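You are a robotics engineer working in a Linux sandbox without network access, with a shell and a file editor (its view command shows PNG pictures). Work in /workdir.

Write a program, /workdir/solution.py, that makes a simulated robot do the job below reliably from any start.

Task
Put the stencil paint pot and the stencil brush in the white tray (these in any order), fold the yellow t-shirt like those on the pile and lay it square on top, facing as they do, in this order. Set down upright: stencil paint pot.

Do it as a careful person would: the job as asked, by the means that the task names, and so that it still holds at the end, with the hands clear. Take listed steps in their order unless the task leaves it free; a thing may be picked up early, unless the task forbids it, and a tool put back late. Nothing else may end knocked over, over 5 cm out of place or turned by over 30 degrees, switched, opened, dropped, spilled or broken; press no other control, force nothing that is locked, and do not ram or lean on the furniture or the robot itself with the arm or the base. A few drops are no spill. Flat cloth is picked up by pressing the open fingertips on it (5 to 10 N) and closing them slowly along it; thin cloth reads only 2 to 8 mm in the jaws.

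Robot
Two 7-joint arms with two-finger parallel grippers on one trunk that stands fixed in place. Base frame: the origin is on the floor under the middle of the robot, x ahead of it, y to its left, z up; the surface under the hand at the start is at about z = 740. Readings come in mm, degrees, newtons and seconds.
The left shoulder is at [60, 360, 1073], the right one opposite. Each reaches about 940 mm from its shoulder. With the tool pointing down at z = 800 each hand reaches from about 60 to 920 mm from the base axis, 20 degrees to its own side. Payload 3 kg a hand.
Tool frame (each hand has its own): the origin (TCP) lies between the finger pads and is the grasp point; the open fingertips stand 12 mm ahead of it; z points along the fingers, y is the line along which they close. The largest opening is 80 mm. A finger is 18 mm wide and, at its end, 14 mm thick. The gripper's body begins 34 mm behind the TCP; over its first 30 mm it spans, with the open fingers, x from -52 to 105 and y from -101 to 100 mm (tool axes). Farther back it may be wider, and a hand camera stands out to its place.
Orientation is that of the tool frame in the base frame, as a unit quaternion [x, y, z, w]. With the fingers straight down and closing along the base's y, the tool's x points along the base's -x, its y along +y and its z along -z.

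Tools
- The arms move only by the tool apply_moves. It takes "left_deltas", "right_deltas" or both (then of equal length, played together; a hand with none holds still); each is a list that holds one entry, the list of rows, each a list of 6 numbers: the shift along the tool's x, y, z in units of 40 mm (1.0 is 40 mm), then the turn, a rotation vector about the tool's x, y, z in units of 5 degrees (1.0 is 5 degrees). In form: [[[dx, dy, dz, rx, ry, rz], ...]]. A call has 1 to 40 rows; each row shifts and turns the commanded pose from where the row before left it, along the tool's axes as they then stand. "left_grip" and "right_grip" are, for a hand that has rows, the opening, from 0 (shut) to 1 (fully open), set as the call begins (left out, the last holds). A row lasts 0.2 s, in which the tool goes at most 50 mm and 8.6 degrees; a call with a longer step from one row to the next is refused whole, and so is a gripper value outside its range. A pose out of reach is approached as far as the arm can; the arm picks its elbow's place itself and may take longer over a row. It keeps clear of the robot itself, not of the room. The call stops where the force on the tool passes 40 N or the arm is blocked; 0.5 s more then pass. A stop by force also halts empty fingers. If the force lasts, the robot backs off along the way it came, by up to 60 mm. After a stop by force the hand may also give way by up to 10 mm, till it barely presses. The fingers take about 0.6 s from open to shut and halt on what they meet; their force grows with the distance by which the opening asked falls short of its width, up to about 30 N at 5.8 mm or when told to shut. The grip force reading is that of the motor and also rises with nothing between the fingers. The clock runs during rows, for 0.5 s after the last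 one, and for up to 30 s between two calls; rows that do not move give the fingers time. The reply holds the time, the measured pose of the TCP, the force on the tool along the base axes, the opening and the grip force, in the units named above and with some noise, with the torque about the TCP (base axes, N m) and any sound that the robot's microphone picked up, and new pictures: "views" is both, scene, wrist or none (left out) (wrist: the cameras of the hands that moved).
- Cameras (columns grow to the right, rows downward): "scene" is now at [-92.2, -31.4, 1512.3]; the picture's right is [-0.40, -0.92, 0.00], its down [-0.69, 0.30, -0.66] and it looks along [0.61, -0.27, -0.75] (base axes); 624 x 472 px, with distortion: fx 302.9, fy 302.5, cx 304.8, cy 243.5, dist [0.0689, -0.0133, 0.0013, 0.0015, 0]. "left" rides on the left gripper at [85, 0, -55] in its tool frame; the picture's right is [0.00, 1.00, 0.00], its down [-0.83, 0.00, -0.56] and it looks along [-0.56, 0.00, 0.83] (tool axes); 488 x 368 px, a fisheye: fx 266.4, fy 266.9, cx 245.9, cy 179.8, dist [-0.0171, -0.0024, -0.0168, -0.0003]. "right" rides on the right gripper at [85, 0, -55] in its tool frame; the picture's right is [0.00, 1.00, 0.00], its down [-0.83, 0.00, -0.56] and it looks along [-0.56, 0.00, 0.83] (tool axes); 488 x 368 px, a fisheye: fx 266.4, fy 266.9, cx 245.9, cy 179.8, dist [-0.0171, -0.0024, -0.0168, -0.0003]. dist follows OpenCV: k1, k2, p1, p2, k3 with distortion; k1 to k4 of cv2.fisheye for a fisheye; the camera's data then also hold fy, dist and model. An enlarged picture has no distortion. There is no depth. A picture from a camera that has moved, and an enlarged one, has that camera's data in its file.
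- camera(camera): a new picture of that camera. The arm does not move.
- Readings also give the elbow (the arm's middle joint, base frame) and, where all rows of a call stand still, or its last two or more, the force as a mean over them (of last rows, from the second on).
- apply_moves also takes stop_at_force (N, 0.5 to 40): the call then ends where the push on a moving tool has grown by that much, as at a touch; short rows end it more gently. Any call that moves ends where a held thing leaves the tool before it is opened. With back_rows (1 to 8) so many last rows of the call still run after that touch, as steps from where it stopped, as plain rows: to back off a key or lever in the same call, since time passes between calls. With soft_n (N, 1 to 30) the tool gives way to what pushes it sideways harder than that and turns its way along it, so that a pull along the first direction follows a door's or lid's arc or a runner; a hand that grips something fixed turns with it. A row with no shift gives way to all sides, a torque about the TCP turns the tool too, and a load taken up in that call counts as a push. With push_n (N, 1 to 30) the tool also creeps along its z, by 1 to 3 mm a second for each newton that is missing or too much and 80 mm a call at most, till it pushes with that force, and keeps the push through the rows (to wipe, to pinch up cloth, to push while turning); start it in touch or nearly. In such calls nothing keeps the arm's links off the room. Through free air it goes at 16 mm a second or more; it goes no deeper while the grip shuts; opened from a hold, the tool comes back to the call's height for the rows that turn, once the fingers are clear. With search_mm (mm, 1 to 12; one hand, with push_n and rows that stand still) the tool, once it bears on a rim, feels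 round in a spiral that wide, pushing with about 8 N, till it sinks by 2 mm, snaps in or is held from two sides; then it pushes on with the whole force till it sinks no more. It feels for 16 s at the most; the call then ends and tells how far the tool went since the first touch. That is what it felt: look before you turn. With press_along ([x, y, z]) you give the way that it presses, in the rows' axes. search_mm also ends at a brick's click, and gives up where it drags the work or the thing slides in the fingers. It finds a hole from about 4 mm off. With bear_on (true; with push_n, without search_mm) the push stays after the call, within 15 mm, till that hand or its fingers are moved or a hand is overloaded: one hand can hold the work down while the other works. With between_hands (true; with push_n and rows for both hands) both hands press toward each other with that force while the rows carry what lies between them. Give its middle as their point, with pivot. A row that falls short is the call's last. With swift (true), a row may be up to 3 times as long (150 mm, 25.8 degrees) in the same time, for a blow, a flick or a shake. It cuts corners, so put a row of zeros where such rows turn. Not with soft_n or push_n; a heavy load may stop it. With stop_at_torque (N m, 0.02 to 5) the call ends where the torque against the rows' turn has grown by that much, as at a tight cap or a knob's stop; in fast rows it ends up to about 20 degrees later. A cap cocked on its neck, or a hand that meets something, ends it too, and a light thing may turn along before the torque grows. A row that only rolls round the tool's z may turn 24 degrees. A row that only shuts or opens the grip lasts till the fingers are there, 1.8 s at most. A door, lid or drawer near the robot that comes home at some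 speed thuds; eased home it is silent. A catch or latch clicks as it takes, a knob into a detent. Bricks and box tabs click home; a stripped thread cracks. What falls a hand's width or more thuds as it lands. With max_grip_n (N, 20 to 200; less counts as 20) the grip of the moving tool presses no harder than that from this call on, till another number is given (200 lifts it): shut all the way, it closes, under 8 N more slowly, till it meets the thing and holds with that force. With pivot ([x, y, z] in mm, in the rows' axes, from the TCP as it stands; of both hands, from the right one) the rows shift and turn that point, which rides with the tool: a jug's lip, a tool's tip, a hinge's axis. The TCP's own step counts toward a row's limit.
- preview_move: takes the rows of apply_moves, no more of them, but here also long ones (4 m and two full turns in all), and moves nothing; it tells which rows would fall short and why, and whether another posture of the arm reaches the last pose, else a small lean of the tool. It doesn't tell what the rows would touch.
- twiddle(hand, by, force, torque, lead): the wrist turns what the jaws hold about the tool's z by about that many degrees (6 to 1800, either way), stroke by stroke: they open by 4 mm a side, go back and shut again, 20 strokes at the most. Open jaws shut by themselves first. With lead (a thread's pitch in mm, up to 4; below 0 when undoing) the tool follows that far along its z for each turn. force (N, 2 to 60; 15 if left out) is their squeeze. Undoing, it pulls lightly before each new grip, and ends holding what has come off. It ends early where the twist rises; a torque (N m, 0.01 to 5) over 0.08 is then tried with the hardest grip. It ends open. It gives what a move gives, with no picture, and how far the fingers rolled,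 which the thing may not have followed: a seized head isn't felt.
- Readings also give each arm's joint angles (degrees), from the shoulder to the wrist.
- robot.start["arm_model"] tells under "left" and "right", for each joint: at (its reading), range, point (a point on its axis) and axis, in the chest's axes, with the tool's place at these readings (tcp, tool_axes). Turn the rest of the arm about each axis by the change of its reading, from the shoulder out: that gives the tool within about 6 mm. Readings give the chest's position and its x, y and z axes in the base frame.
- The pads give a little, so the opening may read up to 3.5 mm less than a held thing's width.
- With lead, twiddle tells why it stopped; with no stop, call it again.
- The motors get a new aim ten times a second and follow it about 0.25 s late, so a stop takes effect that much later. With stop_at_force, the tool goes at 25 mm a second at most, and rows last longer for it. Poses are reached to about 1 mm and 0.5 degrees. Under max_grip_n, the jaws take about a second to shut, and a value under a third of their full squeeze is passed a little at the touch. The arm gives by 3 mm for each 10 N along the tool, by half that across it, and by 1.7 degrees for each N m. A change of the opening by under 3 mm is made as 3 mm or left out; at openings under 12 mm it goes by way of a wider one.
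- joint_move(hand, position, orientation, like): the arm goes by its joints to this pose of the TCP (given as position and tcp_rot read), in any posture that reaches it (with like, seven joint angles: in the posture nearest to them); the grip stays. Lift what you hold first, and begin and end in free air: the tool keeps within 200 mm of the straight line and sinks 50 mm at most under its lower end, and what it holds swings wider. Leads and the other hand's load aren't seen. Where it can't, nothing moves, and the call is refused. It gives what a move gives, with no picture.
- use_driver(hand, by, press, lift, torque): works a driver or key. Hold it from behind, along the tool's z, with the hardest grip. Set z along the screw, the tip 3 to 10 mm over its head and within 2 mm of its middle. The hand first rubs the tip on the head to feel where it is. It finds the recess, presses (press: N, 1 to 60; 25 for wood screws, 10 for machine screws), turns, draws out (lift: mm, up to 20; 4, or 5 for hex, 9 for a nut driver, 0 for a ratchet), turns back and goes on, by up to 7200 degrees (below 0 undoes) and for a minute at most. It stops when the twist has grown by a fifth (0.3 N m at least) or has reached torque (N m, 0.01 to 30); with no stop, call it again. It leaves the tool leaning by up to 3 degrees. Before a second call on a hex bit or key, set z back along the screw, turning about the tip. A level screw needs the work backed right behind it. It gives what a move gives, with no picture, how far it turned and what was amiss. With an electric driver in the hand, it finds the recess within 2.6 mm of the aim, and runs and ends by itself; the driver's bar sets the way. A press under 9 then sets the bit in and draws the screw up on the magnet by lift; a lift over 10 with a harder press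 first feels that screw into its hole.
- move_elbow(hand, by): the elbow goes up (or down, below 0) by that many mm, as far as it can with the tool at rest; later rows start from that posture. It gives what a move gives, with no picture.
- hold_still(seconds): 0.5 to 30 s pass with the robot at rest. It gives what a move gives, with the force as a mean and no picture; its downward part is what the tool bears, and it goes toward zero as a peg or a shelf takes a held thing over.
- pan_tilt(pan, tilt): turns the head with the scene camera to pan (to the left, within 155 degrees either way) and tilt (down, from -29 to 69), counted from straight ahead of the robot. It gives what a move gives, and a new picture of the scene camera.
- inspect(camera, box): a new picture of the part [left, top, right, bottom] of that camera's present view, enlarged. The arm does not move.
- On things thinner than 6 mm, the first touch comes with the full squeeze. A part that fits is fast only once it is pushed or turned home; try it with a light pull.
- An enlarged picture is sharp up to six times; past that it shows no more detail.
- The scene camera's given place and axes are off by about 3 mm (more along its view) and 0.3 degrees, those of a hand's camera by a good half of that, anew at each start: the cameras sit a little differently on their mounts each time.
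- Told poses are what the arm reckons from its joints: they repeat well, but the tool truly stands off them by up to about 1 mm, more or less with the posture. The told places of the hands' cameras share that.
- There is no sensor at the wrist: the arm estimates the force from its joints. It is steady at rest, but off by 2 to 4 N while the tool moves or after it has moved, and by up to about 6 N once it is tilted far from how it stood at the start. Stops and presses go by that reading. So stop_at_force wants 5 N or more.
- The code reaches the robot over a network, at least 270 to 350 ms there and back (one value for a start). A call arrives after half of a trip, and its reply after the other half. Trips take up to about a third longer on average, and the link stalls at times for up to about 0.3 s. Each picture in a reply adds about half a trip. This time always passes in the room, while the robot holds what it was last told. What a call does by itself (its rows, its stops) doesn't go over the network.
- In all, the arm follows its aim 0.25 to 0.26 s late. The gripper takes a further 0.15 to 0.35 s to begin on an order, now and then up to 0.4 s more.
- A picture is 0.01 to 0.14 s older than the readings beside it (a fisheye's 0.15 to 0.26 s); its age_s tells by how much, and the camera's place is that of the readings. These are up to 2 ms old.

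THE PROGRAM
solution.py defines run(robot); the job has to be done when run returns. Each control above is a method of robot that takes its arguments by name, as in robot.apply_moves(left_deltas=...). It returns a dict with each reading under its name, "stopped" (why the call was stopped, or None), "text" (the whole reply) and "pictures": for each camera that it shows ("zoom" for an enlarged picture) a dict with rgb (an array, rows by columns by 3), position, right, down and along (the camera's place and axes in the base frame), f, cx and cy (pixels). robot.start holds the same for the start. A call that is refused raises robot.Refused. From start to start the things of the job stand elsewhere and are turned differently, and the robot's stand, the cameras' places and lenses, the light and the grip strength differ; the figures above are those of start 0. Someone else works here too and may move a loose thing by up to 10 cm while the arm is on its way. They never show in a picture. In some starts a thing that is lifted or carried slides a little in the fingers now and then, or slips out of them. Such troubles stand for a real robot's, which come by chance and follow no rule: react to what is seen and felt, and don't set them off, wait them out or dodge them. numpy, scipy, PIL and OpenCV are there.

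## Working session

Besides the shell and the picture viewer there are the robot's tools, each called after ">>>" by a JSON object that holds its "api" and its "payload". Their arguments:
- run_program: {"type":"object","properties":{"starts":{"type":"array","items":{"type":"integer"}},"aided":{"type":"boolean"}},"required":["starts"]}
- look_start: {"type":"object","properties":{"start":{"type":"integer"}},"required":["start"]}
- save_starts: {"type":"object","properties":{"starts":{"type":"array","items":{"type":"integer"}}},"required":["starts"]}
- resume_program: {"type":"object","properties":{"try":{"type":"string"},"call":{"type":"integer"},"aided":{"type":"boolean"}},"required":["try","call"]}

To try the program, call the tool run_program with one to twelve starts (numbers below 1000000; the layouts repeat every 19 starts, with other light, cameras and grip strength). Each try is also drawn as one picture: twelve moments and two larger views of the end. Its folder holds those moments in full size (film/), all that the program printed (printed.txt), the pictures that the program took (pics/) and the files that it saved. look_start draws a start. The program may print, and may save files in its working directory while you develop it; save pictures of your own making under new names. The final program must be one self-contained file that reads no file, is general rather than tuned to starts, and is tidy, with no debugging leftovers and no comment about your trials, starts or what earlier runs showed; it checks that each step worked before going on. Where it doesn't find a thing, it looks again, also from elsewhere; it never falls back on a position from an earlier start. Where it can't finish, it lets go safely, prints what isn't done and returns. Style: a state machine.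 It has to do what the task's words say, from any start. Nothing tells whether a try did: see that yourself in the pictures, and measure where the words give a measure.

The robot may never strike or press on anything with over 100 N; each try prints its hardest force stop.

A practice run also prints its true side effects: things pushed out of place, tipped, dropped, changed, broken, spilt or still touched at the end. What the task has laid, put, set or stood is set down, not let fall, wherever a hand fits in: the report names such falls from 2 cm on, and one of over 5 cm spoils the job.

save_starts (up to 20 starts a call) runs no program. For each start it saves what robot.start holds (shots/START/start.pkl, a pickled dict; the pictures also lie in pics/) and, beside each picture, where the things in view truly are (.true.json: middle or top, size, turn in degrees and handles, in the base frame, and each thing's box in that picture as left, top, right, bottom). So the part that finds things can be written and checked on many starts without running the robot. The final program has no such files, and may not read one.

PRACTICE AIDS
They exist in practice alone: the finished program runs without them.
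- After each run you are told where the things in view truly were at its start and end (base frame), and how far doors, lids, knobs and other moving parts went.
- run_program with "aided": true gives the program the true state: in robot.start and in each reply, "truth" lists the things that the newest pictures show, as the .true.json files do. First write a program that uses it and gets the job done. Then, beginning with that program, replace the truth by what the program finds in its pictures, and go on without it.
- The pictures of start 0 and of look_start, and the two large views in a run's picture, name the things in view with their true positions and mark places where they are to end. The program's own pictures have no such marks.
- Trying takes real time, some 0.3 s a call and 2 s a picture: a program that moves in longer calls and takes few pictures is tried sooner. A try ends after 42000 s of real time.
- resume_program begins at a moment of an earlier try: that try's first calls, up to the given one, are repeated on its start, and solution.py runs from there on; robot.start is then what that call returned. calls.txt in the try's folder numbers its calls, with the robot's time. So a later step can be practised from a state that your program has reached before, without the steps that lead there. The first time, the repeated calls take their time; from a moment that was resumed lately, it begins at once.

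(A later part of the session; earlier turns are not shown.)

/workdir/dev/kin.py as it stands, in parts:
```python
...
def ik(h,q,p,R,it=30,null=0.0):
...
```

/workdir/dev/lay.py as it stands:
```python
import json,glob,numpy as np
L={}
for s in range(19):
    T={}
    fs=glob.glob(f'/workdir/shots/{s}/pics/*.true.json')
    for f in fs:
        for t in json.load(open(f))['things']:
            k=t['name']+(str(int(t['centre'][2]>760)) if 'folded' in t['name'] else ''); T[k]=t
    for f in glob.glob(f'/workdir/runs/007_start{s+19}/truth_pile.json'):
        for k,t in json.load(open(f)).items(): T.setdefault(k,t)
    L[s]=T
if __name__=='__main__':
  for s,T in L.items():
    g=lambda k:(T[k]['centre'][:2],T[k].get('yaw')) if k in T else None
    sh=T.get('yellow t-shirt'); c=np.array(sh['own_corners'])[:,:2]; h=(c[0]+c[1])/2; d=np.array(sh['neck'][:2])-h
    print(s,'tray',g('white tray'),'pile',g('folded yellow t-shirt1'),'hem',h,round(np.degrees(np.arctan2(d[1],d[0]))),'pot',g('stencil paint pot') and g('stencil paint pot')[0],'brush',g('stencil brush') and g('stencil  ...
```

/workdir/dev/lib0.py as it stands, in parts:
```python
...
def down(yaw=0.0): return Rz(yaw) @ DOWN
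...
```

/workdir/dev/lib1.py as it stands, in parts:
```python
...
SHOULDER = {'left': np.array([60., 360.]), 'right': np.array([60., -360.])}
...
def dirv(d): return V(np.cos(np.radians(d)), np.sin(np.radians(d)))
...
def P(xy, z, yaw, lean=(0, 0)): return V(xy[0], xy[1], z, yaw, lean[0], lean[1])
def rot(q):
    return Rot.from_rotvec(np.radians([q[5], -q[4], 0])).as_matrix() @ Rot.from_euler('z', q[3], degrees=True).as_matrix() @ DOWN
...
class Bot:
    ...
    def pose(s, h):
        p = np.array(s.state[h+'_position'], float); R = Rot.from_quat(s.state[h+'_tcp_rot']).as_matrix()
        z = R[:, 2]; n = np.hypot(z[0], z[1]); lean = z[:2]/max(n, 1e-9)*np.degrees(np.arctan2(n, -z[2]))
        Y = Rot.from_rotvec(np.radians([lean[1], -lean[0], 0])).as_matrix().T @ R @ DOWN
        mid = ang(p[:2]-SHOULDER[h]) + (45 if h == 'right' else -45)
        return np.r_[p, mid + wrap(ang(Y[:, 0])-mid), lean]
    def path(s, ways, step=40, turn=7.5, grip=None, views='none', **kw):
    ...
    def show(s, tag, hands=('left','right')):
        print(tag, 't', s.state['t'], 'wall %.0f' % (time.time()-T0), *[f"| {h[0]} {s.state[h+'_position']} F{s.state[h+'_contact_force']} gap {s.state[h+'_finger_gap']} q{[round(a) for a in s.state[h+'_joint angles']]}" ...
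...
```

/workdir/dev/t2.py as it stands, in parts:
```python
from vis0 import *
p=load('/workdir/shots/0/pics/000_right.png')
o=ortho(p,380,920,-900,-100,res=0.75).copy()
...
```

```bash
cd /workdir
cat > dev/plan0.py <<'E'
import numpy as np
from lay import L
from lib1 import dirv,Frame,SHOULDER as S
import cv2
PILE={12:(650,-700,0),13:(650,-650,0),14:(650,-650,0),15:(650,-600,0),16:(600,-680,0),17:(650,-650,0)}
def boxdist(p,c,a,h):
    d=p-np.array(c); q=np.abs(np.stack([d@dirv(a),d@dirv(a+90)],-1))-h
    return np.linalg.norm(np.maximum(q,0),axis=-1)+np.minimum(q.max(-1),0)
out=np.array([(0,-92),(0,166),(260,167),(250,205),(340,259),(400,160),(448,54),(448,-54),(426,-92)],float)
pts=np.concatenate([np.linspace(a,b,8) for a,b in zip(out,np.roll(out,-1,0))])
for drag in (0,100):
  print('drag',drag)
  for s,T in L.items():
    tr=T['white tray']; p=T.get('folded yellow t-shirt1'); p=(p['centre'][0],p['centre'][1],p['yaw']+90) if p else PILE[s]
    best=None
    X,Y=np.meshgrid(np.arange(280,600,10.),np.arange(-250,300,10.)); O=np.stack([X.ravel(),Y.ravel()],-1)
    for a in range(-100,-10,5):
        U,Vv=dirv(a),dirv(a+90); G=lambda u,v:O+u*U+v*Vv
        m={}
        for n,h,u,v in (('Al','left',18,-62),('Ar','right',403,-62),('Bl','left',16,156),('Br','right',325,236),('Bl2','left',16,45),('Br2','right',325,-30),('Hl','left',10,68),('Hr','right',10,-68),('Hl2','left',420-drag,68),('Hr2','right',420-drag,-68),('C','right',215-drag,0)):
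            r=np.linalg.norm(G(u,v)-S[h],axis=-1); m[n]=np.minimum(r-410,785-r)
        Pp=O[:,None]+pts[:,:1]*U+pts[:,1:]*Vv
        m['tray']=boxdist(Pp,tr['centre'][:2],tr['yaw'],(75,65)).min(1)-25
        m['pile']=boxdist(Pp,p[:2],p[2],(120,100)).min(1)-25
        m['edge']=Pp[...,0].min(1)-265
        M=np.min(list(m.values()),0); k=M.argmax()
        if best is None or M[k]>best[0]: best=(M[k],a,O[k],[n for n in m if m[n][k]<M[k]+10])
    print(s,'%.0f'%best[0],*best[1:])
E
cd dev; python3 plan0.py
```

```text
drag 0
0 -11 -85 [470. 190.] ['Al', 'Hr2', 'tray']
1 -2 -85 [480. 190.] ['Al', 'Hl2', 'Hr2', 'tray']
2 13 -90 [520. 220.] ['Al', 'Hl2', 'Hr2', 'tray']
3 15 -90 [530. 260.] ['Al', 'Br', 'tray']
4 15 -90 [520. 230.] ['Al', 'Hl2', 'Hr2', 'tray']
5 -9 -80 [460. 180.] ['Al', 'Hl2', 'tray']
6 -12 -80 [450. 170.] ['Al', 'Hl2', 'tray']
7 5 -90 [510. 230.] ['Al', 'Hr2', 'tray']
8 -11 -85 [470. 190.] ['Al', 'Hr2', 'tray']
9 -9 -80 [460. 180.] ['Al', 'Hl2', 'tray']
10 -9 -80 [460. 180.] ['Al', 'Hl2', 'tray']
11 -2 -85 [480. 190.] ['Al', 'Hl2', 'Hr2', 'tray']
12 -9 -80 [460. 180.] ['Al', 'Hl2', 'tray']
13 -20 -75 [420. 150.] ['Al', 'Hl2', 'tray']
14 -2 -100 [580. 190.] ['Hl2', 'Hr2', 'tray']
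15 21 -90 [530. 240.] ['Al', 'Br', 'Hl2', 'Hr2', 'tray']
16 -13 -95 [590. 250.] ['tray']
17 9 -100 [580. 220.] ['Hr2', 'tray']
18 2 -85 [490. 200.] ['Al', 'Hl2', 'Hr2', 'tray']
drag 100
0 15 -65 [400.  70.] ['Hl2', 'Hr2', 'tray']
1 26 -55 [370.  60.] ['Al', 'Hl2', 'edge']
2 31 -85 [510. 170.] ['Al', 'Ar', 'Br']
3 31 -85 [510. 170.] ['Al', 'Ar', 'Br', 'tray']
4 30 -80 [490. 150.] ['Al', 'Br', 'Hl2']
5 26 -55 [370.  60.] ['Al', 'Hl2', 'edge']
6 25 -60 [380.  70.] ['Al', 'Hl2', 'Hr2', 'tray']
7 29 -80 [480. 140.] ['Al', 'Ar', 'Hl2', 'Hr2', 'tray']
8 18 -70 [420. 100.] ['Al', 'Hr2', 'tray']
9 26 -55 [370.  60.] ['Al', 'Hl2', 'edge']
10 26 -55 [370.  60.] ['Al', 'Hl2', 'edge']
11 26 -55 [370.  60.] ['Al', 'Hl2', 'edge']
12 26 -55 [370.  60.] ['Al', 'Hl2', 'edge']
13 20 -55 [360.  40.] ['Hr', 'Hl2', 'Hr2', 'tray', 'edge']
14 26 -55 [370.  60.] ['Al', 'Hl2', 'edge']
15 31 -85 [510. 170.] ['Al', 'Ar', 'Br']
16 13 -55 [360.  30.] ['Hr', 'Hl2', 'tray', 'edge']
17 31 -95 [580. 180.] ['Ar', 'Br', 'Hl2', 'tray']
18 26 -55 [370.  60.] ['Al', 'Hl2', 'edge']
```

```bash
cd /workdir/dev; cat > reach.py <<'E'
import numpy as np
# planar arm: shoulder->elbow a, elbow->wrist b, wrist->tcp: 207 along tool, 88 across
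from kin import M
m=M['right']; p=np.array(m['point']); a=np.linalg.norm(p[3]-p[0]); b=np.linalg.norm(p[4]-p[3]); print(a,b)
from kin import ik,fk
from lib1 import rot,P
for z in (756,800,900,1000,1050,1120):
    row=[]
    for lean in (-15,0,10,20,30,45,60):
        t=np.radians(lean); 
        # wrist = tcp - 207*zaxis - 88*across
        dz=z+207*np.cos(t)-88*np.sin(t)-1073; dr=207*np.sin(t)+88*np.cos(t)
        row.append('%d:%.0f/%.0f'%(lean,dr+np.sqrt(700**2-dz**2),dr+np.sqrt((a+b)**2-dz**2)))
    print(z,*row)
for z,r,l in ((756,780,0),(1085,780,10),(1000,880,30),(1000,900,45),(800,700,30),(800,600,20),(800,500,10),(800,420,0),(1000,640,20)):
    q,e=ik('right',[0,30,0,100,0,45,0],np.array([60+r,-360,z]),rot(P((0,0),0,0,(l,0))),it=200); print(z,r,l,q.round(),round(e,1))
E
python3 reach.py
```

```text
326.62059028787513 392.7275009469034
756 -15:725/745 0:779/799 10:811/830 20:837/856 30:856/876 45:869/889 60:861/882
800 -15:730/749 0:785/804 10:817/837 20:845/865 30:866/886 45:883/903 60:879/899
900 -15:730/749 0:787/807 10:822/842 20:853/873 30:879/898 45:903/922 60:908/928
1000 -15:715/735 0:775/795 10:813/833 20:847/867 30:877/896 45:909/928 60:922/941
1050 -15:702/722 0:763/783 10:803/823 20:839/859 30:871/890 45:906/925 60:923/943
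1120 -15:677/698 0:740/761 10:782/802 20:821/841 30:856/876 45:896/916 60:919/939
756 780 0 [-0. 70.  0. 53. -0. 57.  0.] 0.0
1085 780 10 [-0. 40.  0. 61. -0. 69. -0.] 0.0
1000 880 30 [-0. 57.  0. 51. -0. 42.  0.] 0.0
1000 900 45 [-0. 57.  0. 59. -0. 19.  0.] 0.0
800 700 30 [ -0.  44.  -0. 110.  -0.  -4.  -0.] 0.0
800 600 20 [ -0.  32.  -0. 128.   0.  -0.  -0.] 0.0
800 500 10 [  0.  22.  -0. 142.   0.   6.  -0.] 0.0
800 420 0 [  0.  14.  -0. 152.   0.  14.  -0.] 0.0
1000 640 20 [ -0.  12.  -0. 120.   0.  27.  -0.] 0.0
```

```bash
cd /workdir; cat > dev/p0_head.py <<'E'
"""Put the paint pot and the brush in the tray, fold the t-shirt and lay it on the pile.

The shirt is lifted along one fold line and laid down on its face, which folds that side in.
The other side and then the hem are folded over it, and the right hand lays it on the pile.
Lengths are in mm, angles in degrees, forces in N; places are in the base frame.
"""
import cv2
import numpy as np
from scipy import ndimage, optimize
from scipy.spatial.transform import Rotation

TABLE = 740.0
OPEN = 80.0
HANDS = ('left', 'right')

# The flat shirt: u runs from the hem to the collar, v to the left. One half, from the hem round.
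SHIRT_HALF = [(0, 166), (260, 167), (250, 205), (340, 259), (400, 160), (435, 72), (448, 54), (433, 0)]
SHIRT_LENGTH = 448.0
FOLDED = (229.0, 189.0)          # length and width of the shirts on the pile
PILE_TOP = TABLE + 42
TRAY = (150.0, 130.0)
TRAY_RIM = TABLE + 40
TRAY_FLOOR = TABLE + 4


class Trouble(Exception):
    """The job cannot go on."""


# ---------------------------------------------------------------- geometry

def vec(*values):
    return np.array(values, float)


def heading(angle):
    return vec(np.cos(np.radians(angle)), np.sin(np.radians(angle)))


def bearing(v):
    return float(np.degrees(np.arctan2(v[1], v[0])))


def wrap(angle, period=360):
    return (angle + period / 2) % period - period / 2


def length(v):
    return np.linalg.norm(v, axis=-1)


def at_height(xy, z):
    xy = np.asarray(xy, float)
    return np.concatenate([xy, np.full(xy.shape[:-1] + (1,), z)], -1)


class Frame:
    """Axes on the table: u along the angle, v to the left of it."""

    def __init__(self, origin, angle):
        self.origin, self.angle = np.array(origin, float), float(angle)
        self.u, self.v = heading(angle), heading(angle + 90)

    def __call__(self, u, v):
        return self.origin + np.multiply.outer(u, self.u) + np.multiply.outer(v, self.v)

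    def place(self, uv):
        return self(*np.moveaxis(np.asarray(uv, float), -1, 0))

    def local(self, xy):
        return (np.asarray(xy, float) - self.origin) @ np.array([self.u, self.v]).T

    def moved(self, u, v, turn=0.0):
        return Frame(self(u, v), self.angle + turn)


def mirrored(half):
    return [(u, -v) for u, v in reversed(half)]


def rectangle(size):
    a, b = size[0] / 2, size[1] / 2
    return [(-a, b), (a, b), (a, -b), (-a, -b)]


def along_outline(corners, counts=None, spacing=10.0):
    """Points on a clockwise outline, their outward normals, and how many lie on each side."""
    starts = np.asarray(corners, float)
    sides = np.roll(starts, -1, 0) - starts
    if counts is None:
        counts = np.maximum(1, length(sides) // spacing).astype(int)
    side = np.repeat(np.arange(len(starts)), counts)
    share = np.concatenate([(np.arange(n) + 0.5) / n for n in counts])
    normals = sides[:, ::-1] * (-1, 1) / np.maximum(length(sides), 1e-6)[:, None]
    return starts[side] + share[:, None] * sides[side], normals[side], counts


def box_distance(frame, size, xy):
    """How far points lie outside a rectangle (below 0: inside it)."""
    beyond = np.abs(frame.local(xy)) - np.asarray(size) / 2
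    return length(np.maximum(beyond, 0)) + np.minimum(beyond.max(-1), 0)


SHIRT = SHIRT_HALF + mirrored(SHIRT_HALF[:-1])

E
cat > dev/p1_arms.py <<'E'

# ---------------------------------------------------------------- arms

FINGERS_DOWN = np.diag([-1.0, 1.0, -1.0])
UPPER_ARM, FOREARM, HAND_LENGTH, WRIST_OFFSET = 326.6, 392.7, 207.0, 88.0
LONGEST_STRETCH, LEAST_WRIST_BEND = 704.0, 5.0


def pose(xy, z, yaw=0.0, lean=(0.0, 0.0)):
    """A hand's pose: the TCP, the yaw, and how far the fingers point away from straight down.

    The fingers close across the yaw's direction, and the hand's camera looks along it.
    """
    return vec(xy[0], xy[1], z, yaw, lean[0], lean[1])


def raised(p, dz):
    return p + vec(0, 0, dz, 0, 0, 0)


def lean_matrix(lean):
    return Rotation.from_rotvec(np.radians([lean[1], -lean[0], 0])).as_matrix()


def tool_axes(p):
    return lean_matrix(p[4:]) @ Rotation.from_euler('z', p[3], degrees=True).as_matrix() @ FINGERS_DOWN


def row_between(a, b):
    axes = tool_axes(a)
    turn = Rotation.from_matrix(axes.T @ tool_axes(b)).as_rotvec()
    return np.r_[axes.T @ (b[:3] - a[:3]) / 40, np.degrees(turn) / 5]


class Arms:
    """Moves the hands through poses and keeps the newest readings."""

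    def __init__(self, robot):
        self.robot = robot
        self.state = dict(robot.start)
        chest = np.array(self.state['chest position'])
        self.shoulder = {h: chest + self.state['arm_model'][h]['point'][0] for h in HANDS}
        self.pressed_in = {h: np.zeros(3) for h in HANDS}

    def call(self, name, **arguments):
        reply = getattr(self.robot, name)(**arguments)
        self.state.update(reply)
        return reply

    def gap(self, hand):
        return self.state[hand + '_finger_gap']

    def radius(self, hand, xy):
        return length(np.asarray(xy) - self.shoulder[hand][:2])

    def outward(self, hand, xy):
        return (xy - self.shoulder[hand][:2]) / self.radius(hand, xy)

    def pose(self, hand):
        position = np.array(self.state[hand + '_position'], float)
        axes = Rotation.from_quat(self.state[hand + '_tcp_rot']).as_matrix()
        fingers = axes[:, 2]
        sideways = max(length(fingers[:2]), 1e-9)
        lean = fingers[:2] / sideways * np.degrees(np.arctan2(sideways, -fingers[2]))
        yaw = bearing((lean_matrix(lean).T @ axes @ FINGERS_DOWN)[:, 0])
        middle = self.easiest_yaw(hand, position[:2])
        return np.r_[position, middle + wrap(yaw - middle), lean]

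    def easiest_yaw(self, hand, xy):
        """The yaw in the middle of the last joint's range."""
        return bearing(self.outward(hand, xy)) + (45 if hand == 'right' else -45)

    def within_reach(self, hand, p):
        """The pose, leant just enough that the arm is not stretched nor its wrist straight."""
        outward = self.outward(hand, p[:2])
        extra = np.arange(-40, 60, 0.25)
        lean = np.radians(p[4:] @ outward + extra)
        r = self.radius(hand, p[:2]) - HAND_LENGTH * np.sin(lean) - WRIST_OFFSET * np.cos(lean)
        z = p[2] - self.shoulder[hand][2] + HAND_LENGTH * np.cos(lean) - WRIST_OFFSET * np.sin(lean)
        stretch = np.hypot(r, z)
        cosine = (FOREARM ** 2 + stretch ** 2 - UPPER_ARM ** 2) / (2 * FOREARM * stretch)
        bend = np.degrees(np.arctan2(z, r) - np.arccos(np.clip(cosine, -1, 1)) - lean) + 78
        fault = np.maximum(stretch - LONGEST_STRETCH, 0) + np.maximum(LEAST_WRIST_BEND - bend, 0)
        return p + np.r_[0, 0, 0, 0, outward * extra[np.argmin(10 * fault + np.abs(extra))]]

    def rows(self, starts, ends, step):
        """Rows of equal number that take each hand straight from its start to its end."""
        count = max(1, *(int(np.ceil(length(ends[h][:3] - starts[h][:3]) / step)) for h in ends))
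        while True:
            rows = {}
            for h in ends:
                between = [self.within_reach(h, p) for p in np.linspace(starts[h], ends[h], count + 1)[1:]]
                rows[h] = np.array([row_between(a, b) for a, b in zip([starts[h]] + between, between)])
            turn = max(5 * length(r[:, 3:]).max() for r in rows.values())
            if turn <= 8.0 or count > 200:
                return rows
            count = max(count + 1, int(count * min(turn / 8.0, 1.5)))

    def move(self, *waypoints, step=45.0, grip=None, views='none', **options):
        """Go through waypoints, each a dict of poses by hand. The grip is the opening in mm."""
        hands = list(waypoints[0])
        starts = {h: self.pose(h) + np.r_[self.pressed_in[h], 0, 0, 0] for h in hands}
        rows = {h: [] for h in hands}
        for waypoint in waypoints:
            ends = {h: self.within_reach(h, waypoint[h]) for h in hands}
            for h, part in self.rows(starts, ends, step).items():
                rows[h] += part.tolist()
            starts = ends
        total = len(rows[hands[0]])
        for first in range(0, total, 40):
            reply = self.play({h: rows[h][first:first + 40] for h in hands}, grip,
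                              views=views if first + 40 >= total else 'none', **options)
            if reply['stopped']:
                break
        return reply

    def stay(self, hands, rows=1, grip=None, **options):
        return self.play({h: [[0.0] * 6] * rows for h in hands}, grip, **options)

    def play(self, rows, grip, **options):
        for h in rows:
            options[h + '_deltas'] = [rows[h]]
            if grip is not None:
                options[h + '_grip'] = grip / OPEN
        reply = self.call('apply_moves', **options)
        for h in rows:      # the arm gives 0.3 mm for each newton that it pushes with
            self.pressed_in[h] = tool_axes(self.pose(h))[:, 2] * 0.3 * options.get('push_n', 0)
        return reply

    def arrived(self, waypoint, within=6.0):
        return all(length(self.pose(h)[:3] - p[:3]) < within for h, p in waypoint.items())

E
cat > dev/p2_see.py <<'E'

# ---------------------------------------------------------------- pictures

class View:
    """A picture sorted by colour. Colours count relative to the table's, which takes out the light."""

    def __init__(self, picture, on_hand=False):
        self.picture = picture
        self.position = np.array(picture['position'], float)
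        rgb = np.log(cv2.GaussianBlur(picture['rgb'].astype('f4'), (0, 0), 0.7) + 4)
        tone = np.dstack([rgb[..., 0] - rgb[..., 1], rgb[..., 2] - rgb[..., 1], rgb[..., 1]])
        rows, columns = np.indices(tone.shape[:2])
        self.clear = np.ones(tone.shape[:2], bool)
        if on_hand:         # leave out the dark corners and the fingers
            self.clear = (np.hypot(columns - picture['cx'], rows - picture['cy']) < 0.97 * picture['f']) \
                & (rows < picture['cy'] + 0.22 * picture['f'])
        teal = self.clear & (tone[..., 0] < -0.17) & (tone[..., 1] > -0.3)
        reference = np.median(tone[teal], 0) if teal.sum() > 300 else vec(-0.3, -0.1, np.median(rgb[..., 1]))
        red, blue, light = np.moveaxis(tone - reference, -1, 0)
        masks = dict(
            table=(red < 0.24) & (blue > -0.3) & (red - blue < 0.5) & (red < 0.14 - blue),
            yellow=(blue < -0.27) & (red > 0.2) & (red < 0.85),
            red=red >= 0.85,
            wood=(red > 0.3) & (red < 0.85) & (blue < -0.15) & (red > -1.1 * blue),
            white=(red > 0.2) & (red < 0.55) & (np.abs(blue) < 0.16) & (light > 0.1))
        masks['cloth'] = masks['yellow'] | masks['red']
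        masks['thing'] = ~masks['table']
        masks['seen'] = self.clear
        self.masks = {name: (mask & self.clear).astype('f4') for name, mask in masks.items()}

    def project(self, points):
        """The column and row at which points show; far outside the picture where they don't."""
        p = self.picture
        x, y, z = ((points - self.position) @ np.asarray(p[axis]) for axis in ('right', 'down', 'along'))
        k = p.get('dist') or [0.0] * 5
        if p.get('model') == 'fisheye':
            r = np.hypot(x, y) + 1e-9
            t = np.arctan2(r, z)
            scale = t * np.polyval([k[3], k[2], k[1], k[0], 1], t * t) / r
            a, b, ahead = x * scale, y * scale, t < 1.2
        else:
            x, y = x / np.maximum(z, 1), y / np.maximum(z, 1)
            r2 = x * x + y * y
            scale = np.polyval([k[4], k[1], k[0], 1], r2)
            a = x * scale + 2 * k[2] * x * y + k[3] * (r2 + 2 * x * x)
            b = y * scale + 2 * k[3] * x * y + k[2] * (r2 + 2 * y * y)
            ahead = (z > 1) & (r2 < 2.5)
        return (np.where(ahead, p['cx'] + p['f'] * a, -999), np.where(ahead, p['cy'] + p.get('fy', p['f']) * b, -999))

    def sample(self, name, points):
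        """How much of a colour shows at each point, from 0 to 1."""
        column, row = self.project(points)
        return ndimage.map_coordinates(self.masks[name], [row, column], order=1)

    def weight(self, points):
        """Near and steep views measure best."""
        d = self.position - points
        return d[..., 2] / length(d) * 400 / np.maximum(length(d), 300)


class Map:
    """What some views show of a level plane, as a grid over a frame's axes."""

    def __init__(self, views, frame, u_range, v_range, z, cell=4.0):
        self.frame, self.cell = frame, cell
        self.u, self.v = np.meshgrid(np.arange(*u_range, cell), np.arange(*v_range, cell), indexing='ij')
        self.xy = frame(self.u, self.v)
        self.views, self.points = views, at_height(self.xy, z)

    def __getitem__(self, name):
        """How much of a colour shows in each cell; the better views count more."""
        weights = [view.weight(self.points) ** 3 for view in self.views]
        total = sum(w * view.sample('seen', self.points) for w, view in zip(weights, self.views))
        return sum(w * view.sample(name, self.points) for w, view in zip(weights, self.views)) / (total + 1e-9)

    def best_place(self, gain, outline, angles, margin=0):
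        """The frame in which an outline covers the most gain, and its mean gain there.

        With a margin, gain in a band that wide round the outline counts against it.
        """
        half = int(length(np.asarray(outline, float)).max() / self.cell) + margin + 2
        padded = cv2.copyMakeBorder(gain.astype('f4'), *[half] * 4, cv2.BORDER_CONSTANT, value=0)
        best = (-np.inf, None)
        for angle in angles:
            corners = Frame((0, 0), angle - self.frame.angle).place(outline)[:, ::-1] / self.cell + half
            inside = cv2.fillPoly(np.zeros((2 * half + 1,) * 2, 'f4'), [corners.round().astype('i4')], 1)
            band = cv2.dilate(inside, np.ones((2 * margin + 1,) * 2)) - inside
            score = cv2.matchTemplate(padded, inside - band, cv2.TM_CCORR) / inside.sum()
            where = np.unravel_index(score.argmax(), score.shape)
            if score[where] > best[0]:
                best = (score[where], Frame(self.xy[where], angle))
        return best[1], best[0]


def edge_offsets(view, colour, points, normals, z, reach):
    """How far along each normal a colour gives way to the table, and where that was seen."""
    steps = np.arange(-reach - 8, reach + 8.5)
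    line = at_height(points[:, None] + steps[:, None] * normals[:, None], z)
    inner = ndimage.uniform_filter1d(view.sample(colour, line), 7, axis=1)[:, 4:-12]
    outer = ndimage.uniform_filter1d(view.sample('table', line), 7, axis=1)[:, 12:-4]
    score = inner + outer - 0.1 * np.abs(steps[8:-8]) / reach
    best = score.argmax(1)
    return steps[8:-8][best], (np.minimum(inner, outer)[np.arange(len(best)), best] > 0.55)


class Fit:
    """An outline laid onto the edges that the views show.

    shape(*sizes) gives its corners; the frame and the sizes are adjusted. `agreement` is the share
    of the outline that has an edge within 8 mm, and `beyond` how far the colour sticks out of it.
    """

    def __init__(self, views, colour, z, frame, shape, sizes=(), reaches=(45, 25, 12, 12)):
        x = guess = np.r_[frame.origin, frame.angle, sizes]
        counts = along_outline(shape(*sizes))[2]

        def outline(x):
            return along_outline(Frame(x[:2], x[2]).place(shape(*x[3:])), counts)[:2]

        for reach in reaches:
            points, normals = outline(x)
            found = [edge_offsets(view, colour, points, normals, z, reach) for view in views]
            offsets = np.array([offset for offset, _ in found])
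            weights = np.array([seen * view.weight(at_height(points, z)) for view, (_, seen) in zip(views, found)])

            def misfit(y):
                shift = ((outline(y)[0] - points) * normals).sum(1)
                return np.r_[((shift - offsets) * weights).ravel(), 0.05 * (y - guess)]

            x = optimize.least_squares(misfit, x, loss='cauchy', f_scale=reach / 4, max_nfev=20).x
        self.frame, self.sizes = Frame(x[:2], x[2]), x[3:]
        self.corners = shape(*self.sizes)
        self.agreement = ((weights > 0) & (np.abs(offsets) < 8)).any(0).mean()

E
cat > dev/vt.py <<'E'
import json,glob,sys,time
from PIL import Image
src=''.join(open(f'/workdir/dev/{n}.py').read() for n in ('p0_head','p1_arms','p2_see'))
exec(src)
def load(path):
    d=json.load(open(path.replace('.png','.json'))); d['rgb']=np.array(Image.open(path).convert('RGB')); return d
def view(path): return View(load(path), on_hand=('left.png' in path or 'right.png' in path))
def labels(v):
    o=np.zeros(v.clear.shape+(3,),'u1')
    for n,c in (('seen',(90,90,90)),('table',(0,110,110)),('yellow',(255,220,0)),('wood',(170,90,30)),('red',(255,0,0)),('white',(255,255,255))): o[v.masks[n]>0]=c
    return o
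def draw(v,pts,z,im=None,c=(255,0,255)):
    im=v.picture['rgb'].copy() if im is None else im
    a,b=v.project(at_height(pts,z) if np.shape(pts)[-1]==2 else pts)
    for x,y in zip(a.ravel(),b.ravel()): cv2.circle(im,(int(round(x)),int(round(y))),1,c,-1)
    return im
def sheet(ims,cols,out='/tmp/m.png',w=488):
    ims=[cv2.resize(i,(w,int(i.shape[0]*w/i.shape[1])),interpolation=cv2.INTER_AREA if i.shape[1]>w else cv2.INTER_CUBIC) for i in ims]; h=max(i.shape[0] for i in ims)
    W=np.zeros((h*((len(ims)+cols-1)//cols),w*cols,3),'u1')
    for k,i in enumerate(ims): W[(k//cols)*h:(k//cols)*h+i.shape[0],(k%cols)*w:(k%cols+1)*w]=i
    Image.fromarray(W).save(out)
def tframe(t):
    c = np.array(t['own_corners'])[:, :2]; h = (c[0]+c[1])/2
    return Frame(h, bearing(np.array(t['neck'][:2])-h))
E
cat > dev/t4.py <<'E'
from vt import *
ims=[]
for s in range(19,31):
    d=f'/workdir/runs/007_start{s}/'; T=json.load(open(d+'truth_pile.json'))
    sc,r,l=[view(d+f'pics/002_{c}.png') for c in ('scene','right','left')]
    t0=time.time()
    m=Map([sc],Frame((0,0),0),(200,1150),(-1050,500),TABLE+2,cell=6)
    F,g=m.best_place(m['cloth']-m['table'],SHIRT,range(-180,180,6))
    tf=tframe(T['yellow t-shirt']); out=[s,'%.2f'%g]
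    for vs in ([sc],[sc,r,l]):
        f=Fit(vs,'cloth',TABLE+2,F,lambda:SHIRT); out+=['|',tf.local(f.frame.origin).round(1),round(f.frame.angle-tf.angle,1),round(f.agreement,2)]
    print(*out,'%.1fs'%(time.time()-t0))
    if s in (19,22,24,29): ims+=[labels(sc),labels(r),draw(r,along_outline(f.frame.place(SHIRT))[0],742),labels(view(d+'pics/009_left.png'))]
sheet(ims,4,w=440)
E
cd dev; python3 t4.py
```

```text
19 0.94 | [5.9 4.1] -0.1 0.92 | [1.8 0.3] -0.1 0.98 0.2s
20 0.96 | [2.  4.8] 0.2 0.93 | [0.1 1.4] 0.2 1.0 0.1s
21 0.94 | [-0.1  0.2] 0.0 0.93 | [-0.8  0.1] 0.1 1.0 0.1s
22 0.96 | [ 1.4 -2.3] -0.3 0.97 | [ 0.5 -1.4] 0.0 1.0 0.1s
23 0.95 | [3.8 5.6] 0.0 0.89 | [-0.9  2.6] -0.1 0.99 0.1s
24 0.95 | [6.2 6.4] 0.2 0.8 | [-1.9 -2.3] 0.1 0.81 0.1sTraceback (most recent call last):
  File "/workdir/dev/t4.py", line 13, in <module>
    if s in (19,22,24,29): ims+=[labels(sc),labels(r),draw(r,along_outline(f.frame.place(SHIRT))[0],742),labels(view(d+'pics/009_left.png'))]
                                                                                                                ~~~~^^^^^^^^^^^^^^^^^^^^^^^
  File "/workdir/dev/vt.py", line 7, in view
    def view(path): return View(load(path), on_hand=('left.png' in path or 'right.png' in path))
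                                ~~~~^^^^^^
  File "/workdir/dev/vt.py", line 6, in load
    d=json.load(open(path.replace('.png','.json'))); d['rgb']=np.array(Image.open(path).convert('RGB')); return d
                ~~~~^^^^^^^^^^^^^^^^^^^^^^^^^^^^^^
FileNotFoundError: [Errno 2] No such file or directory: '/workdir/runs/007_start24/pics/009_left.json'
```

View /tmp/m.png

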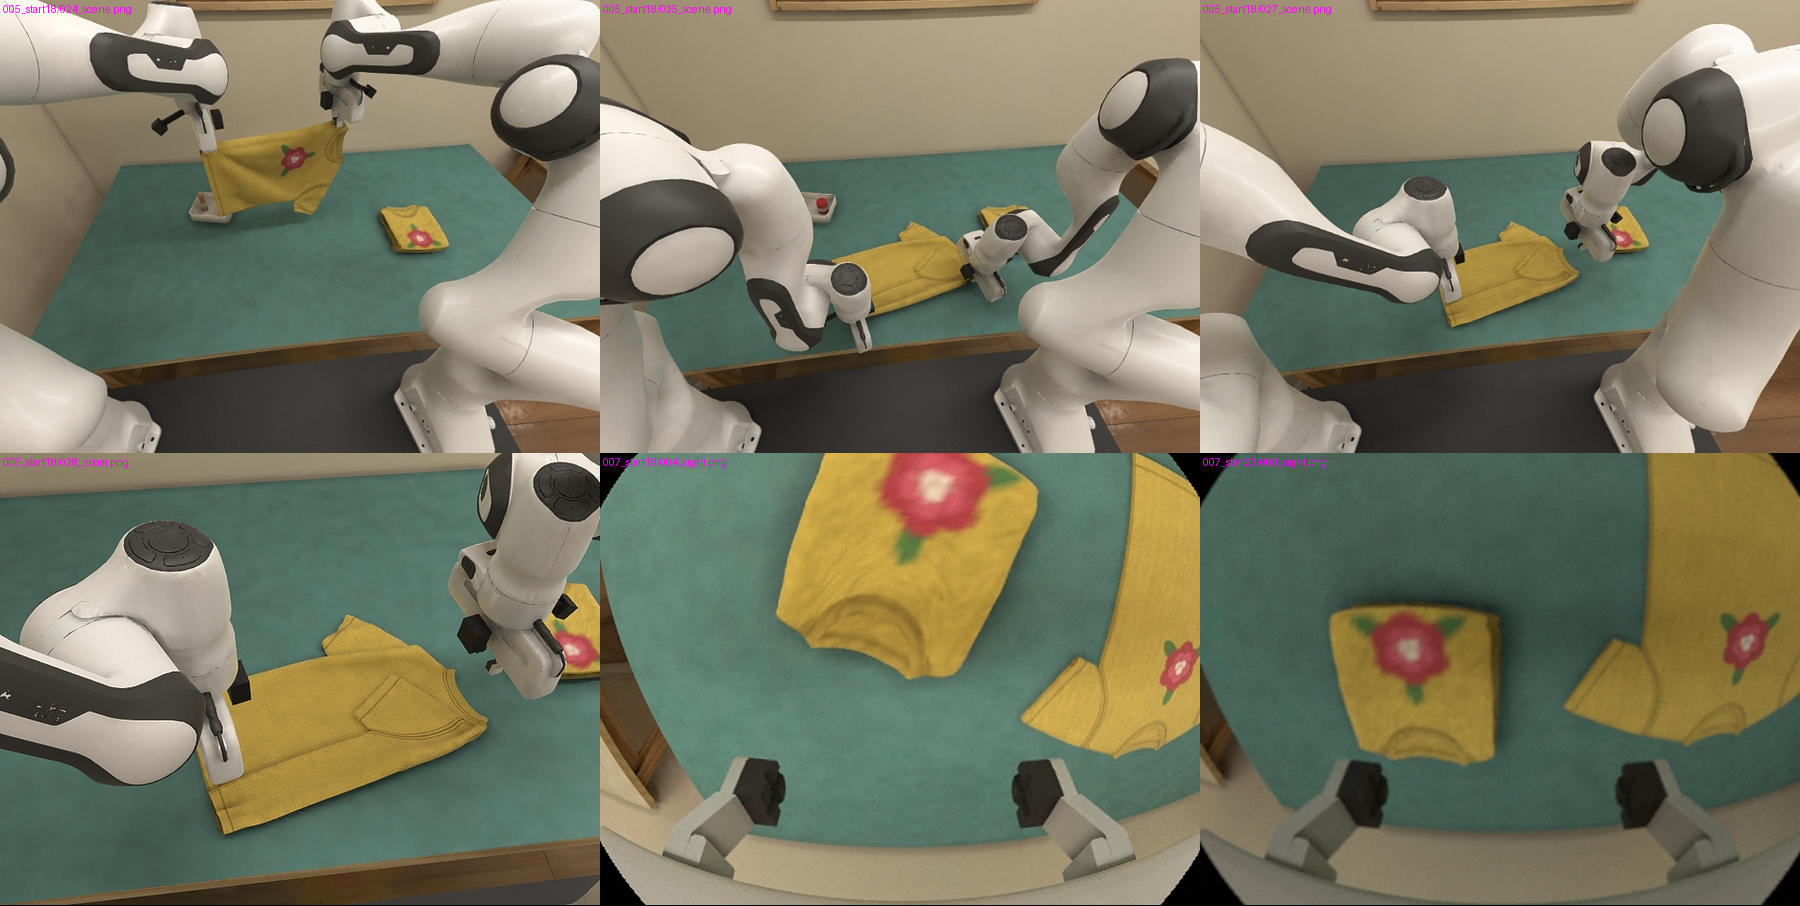

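```bash
cd /workdir/dev; sed -i "s#view(d+'pics/009_left.png')#view(sorted(glob.glob(d+'pics/*_left.png'))[3])#" t4.py; python3 t4.py
```

```text
19 0.94 | [5.9 4.1] -0.1 0.92 | [1.8 0.3] -0.1 0.98 0.2s
20 0.96 | [2.  4.8] 0.2 0.93 | [0.1 1.4] 0.2 1.0 0.1s
21 0.94 | [-0.1  0.2] 0.0 0.93 | [-0.8  0.1] 0.1 1.0 0.1s
22 0.96 | [ 1.4 -2.3] -0.3 0.97 | [ 0.5 -1.4] 0.0 1.0 0.1s
23 0.95 | [3.8 5.6] 0.0 0.89 | [-0.9  2.6] -0.1 0.99 0.1s
24 0.95 | [6.2 6.4] 0.2 0.8 | [-1.9 -2.3] 0.1 0.81 0.1s
25 0.95 | [ 0.3 -0.8] 0.2 0.95 | [-0.  -3.7] 0.5 1.0 0.1s
26 0.96 | [ 2.7 -3.2] 0.0 0.95 | [-2.6 -1. ] 0.0 0.99 0.1s
27 0.94 | [5.3 2.9] 0.4 0.82 | [ 0.6 -3. ] 0.2 0.98 0.1s
28 0.95 | [2.3 0.5] 0.0 0.99 | [ 1.2 -2.4] -0.0 1.0 0.1s
29 0.96 | [2.2 0.5] 0.4 0.88 | [ 0.3 -3.9] 0.4 0.99 0.1s
30 0.95 | [-2.2  5.2] 0.4 0.84 | [-4.5 -2.1] 0.0 1.0 0.1s
```

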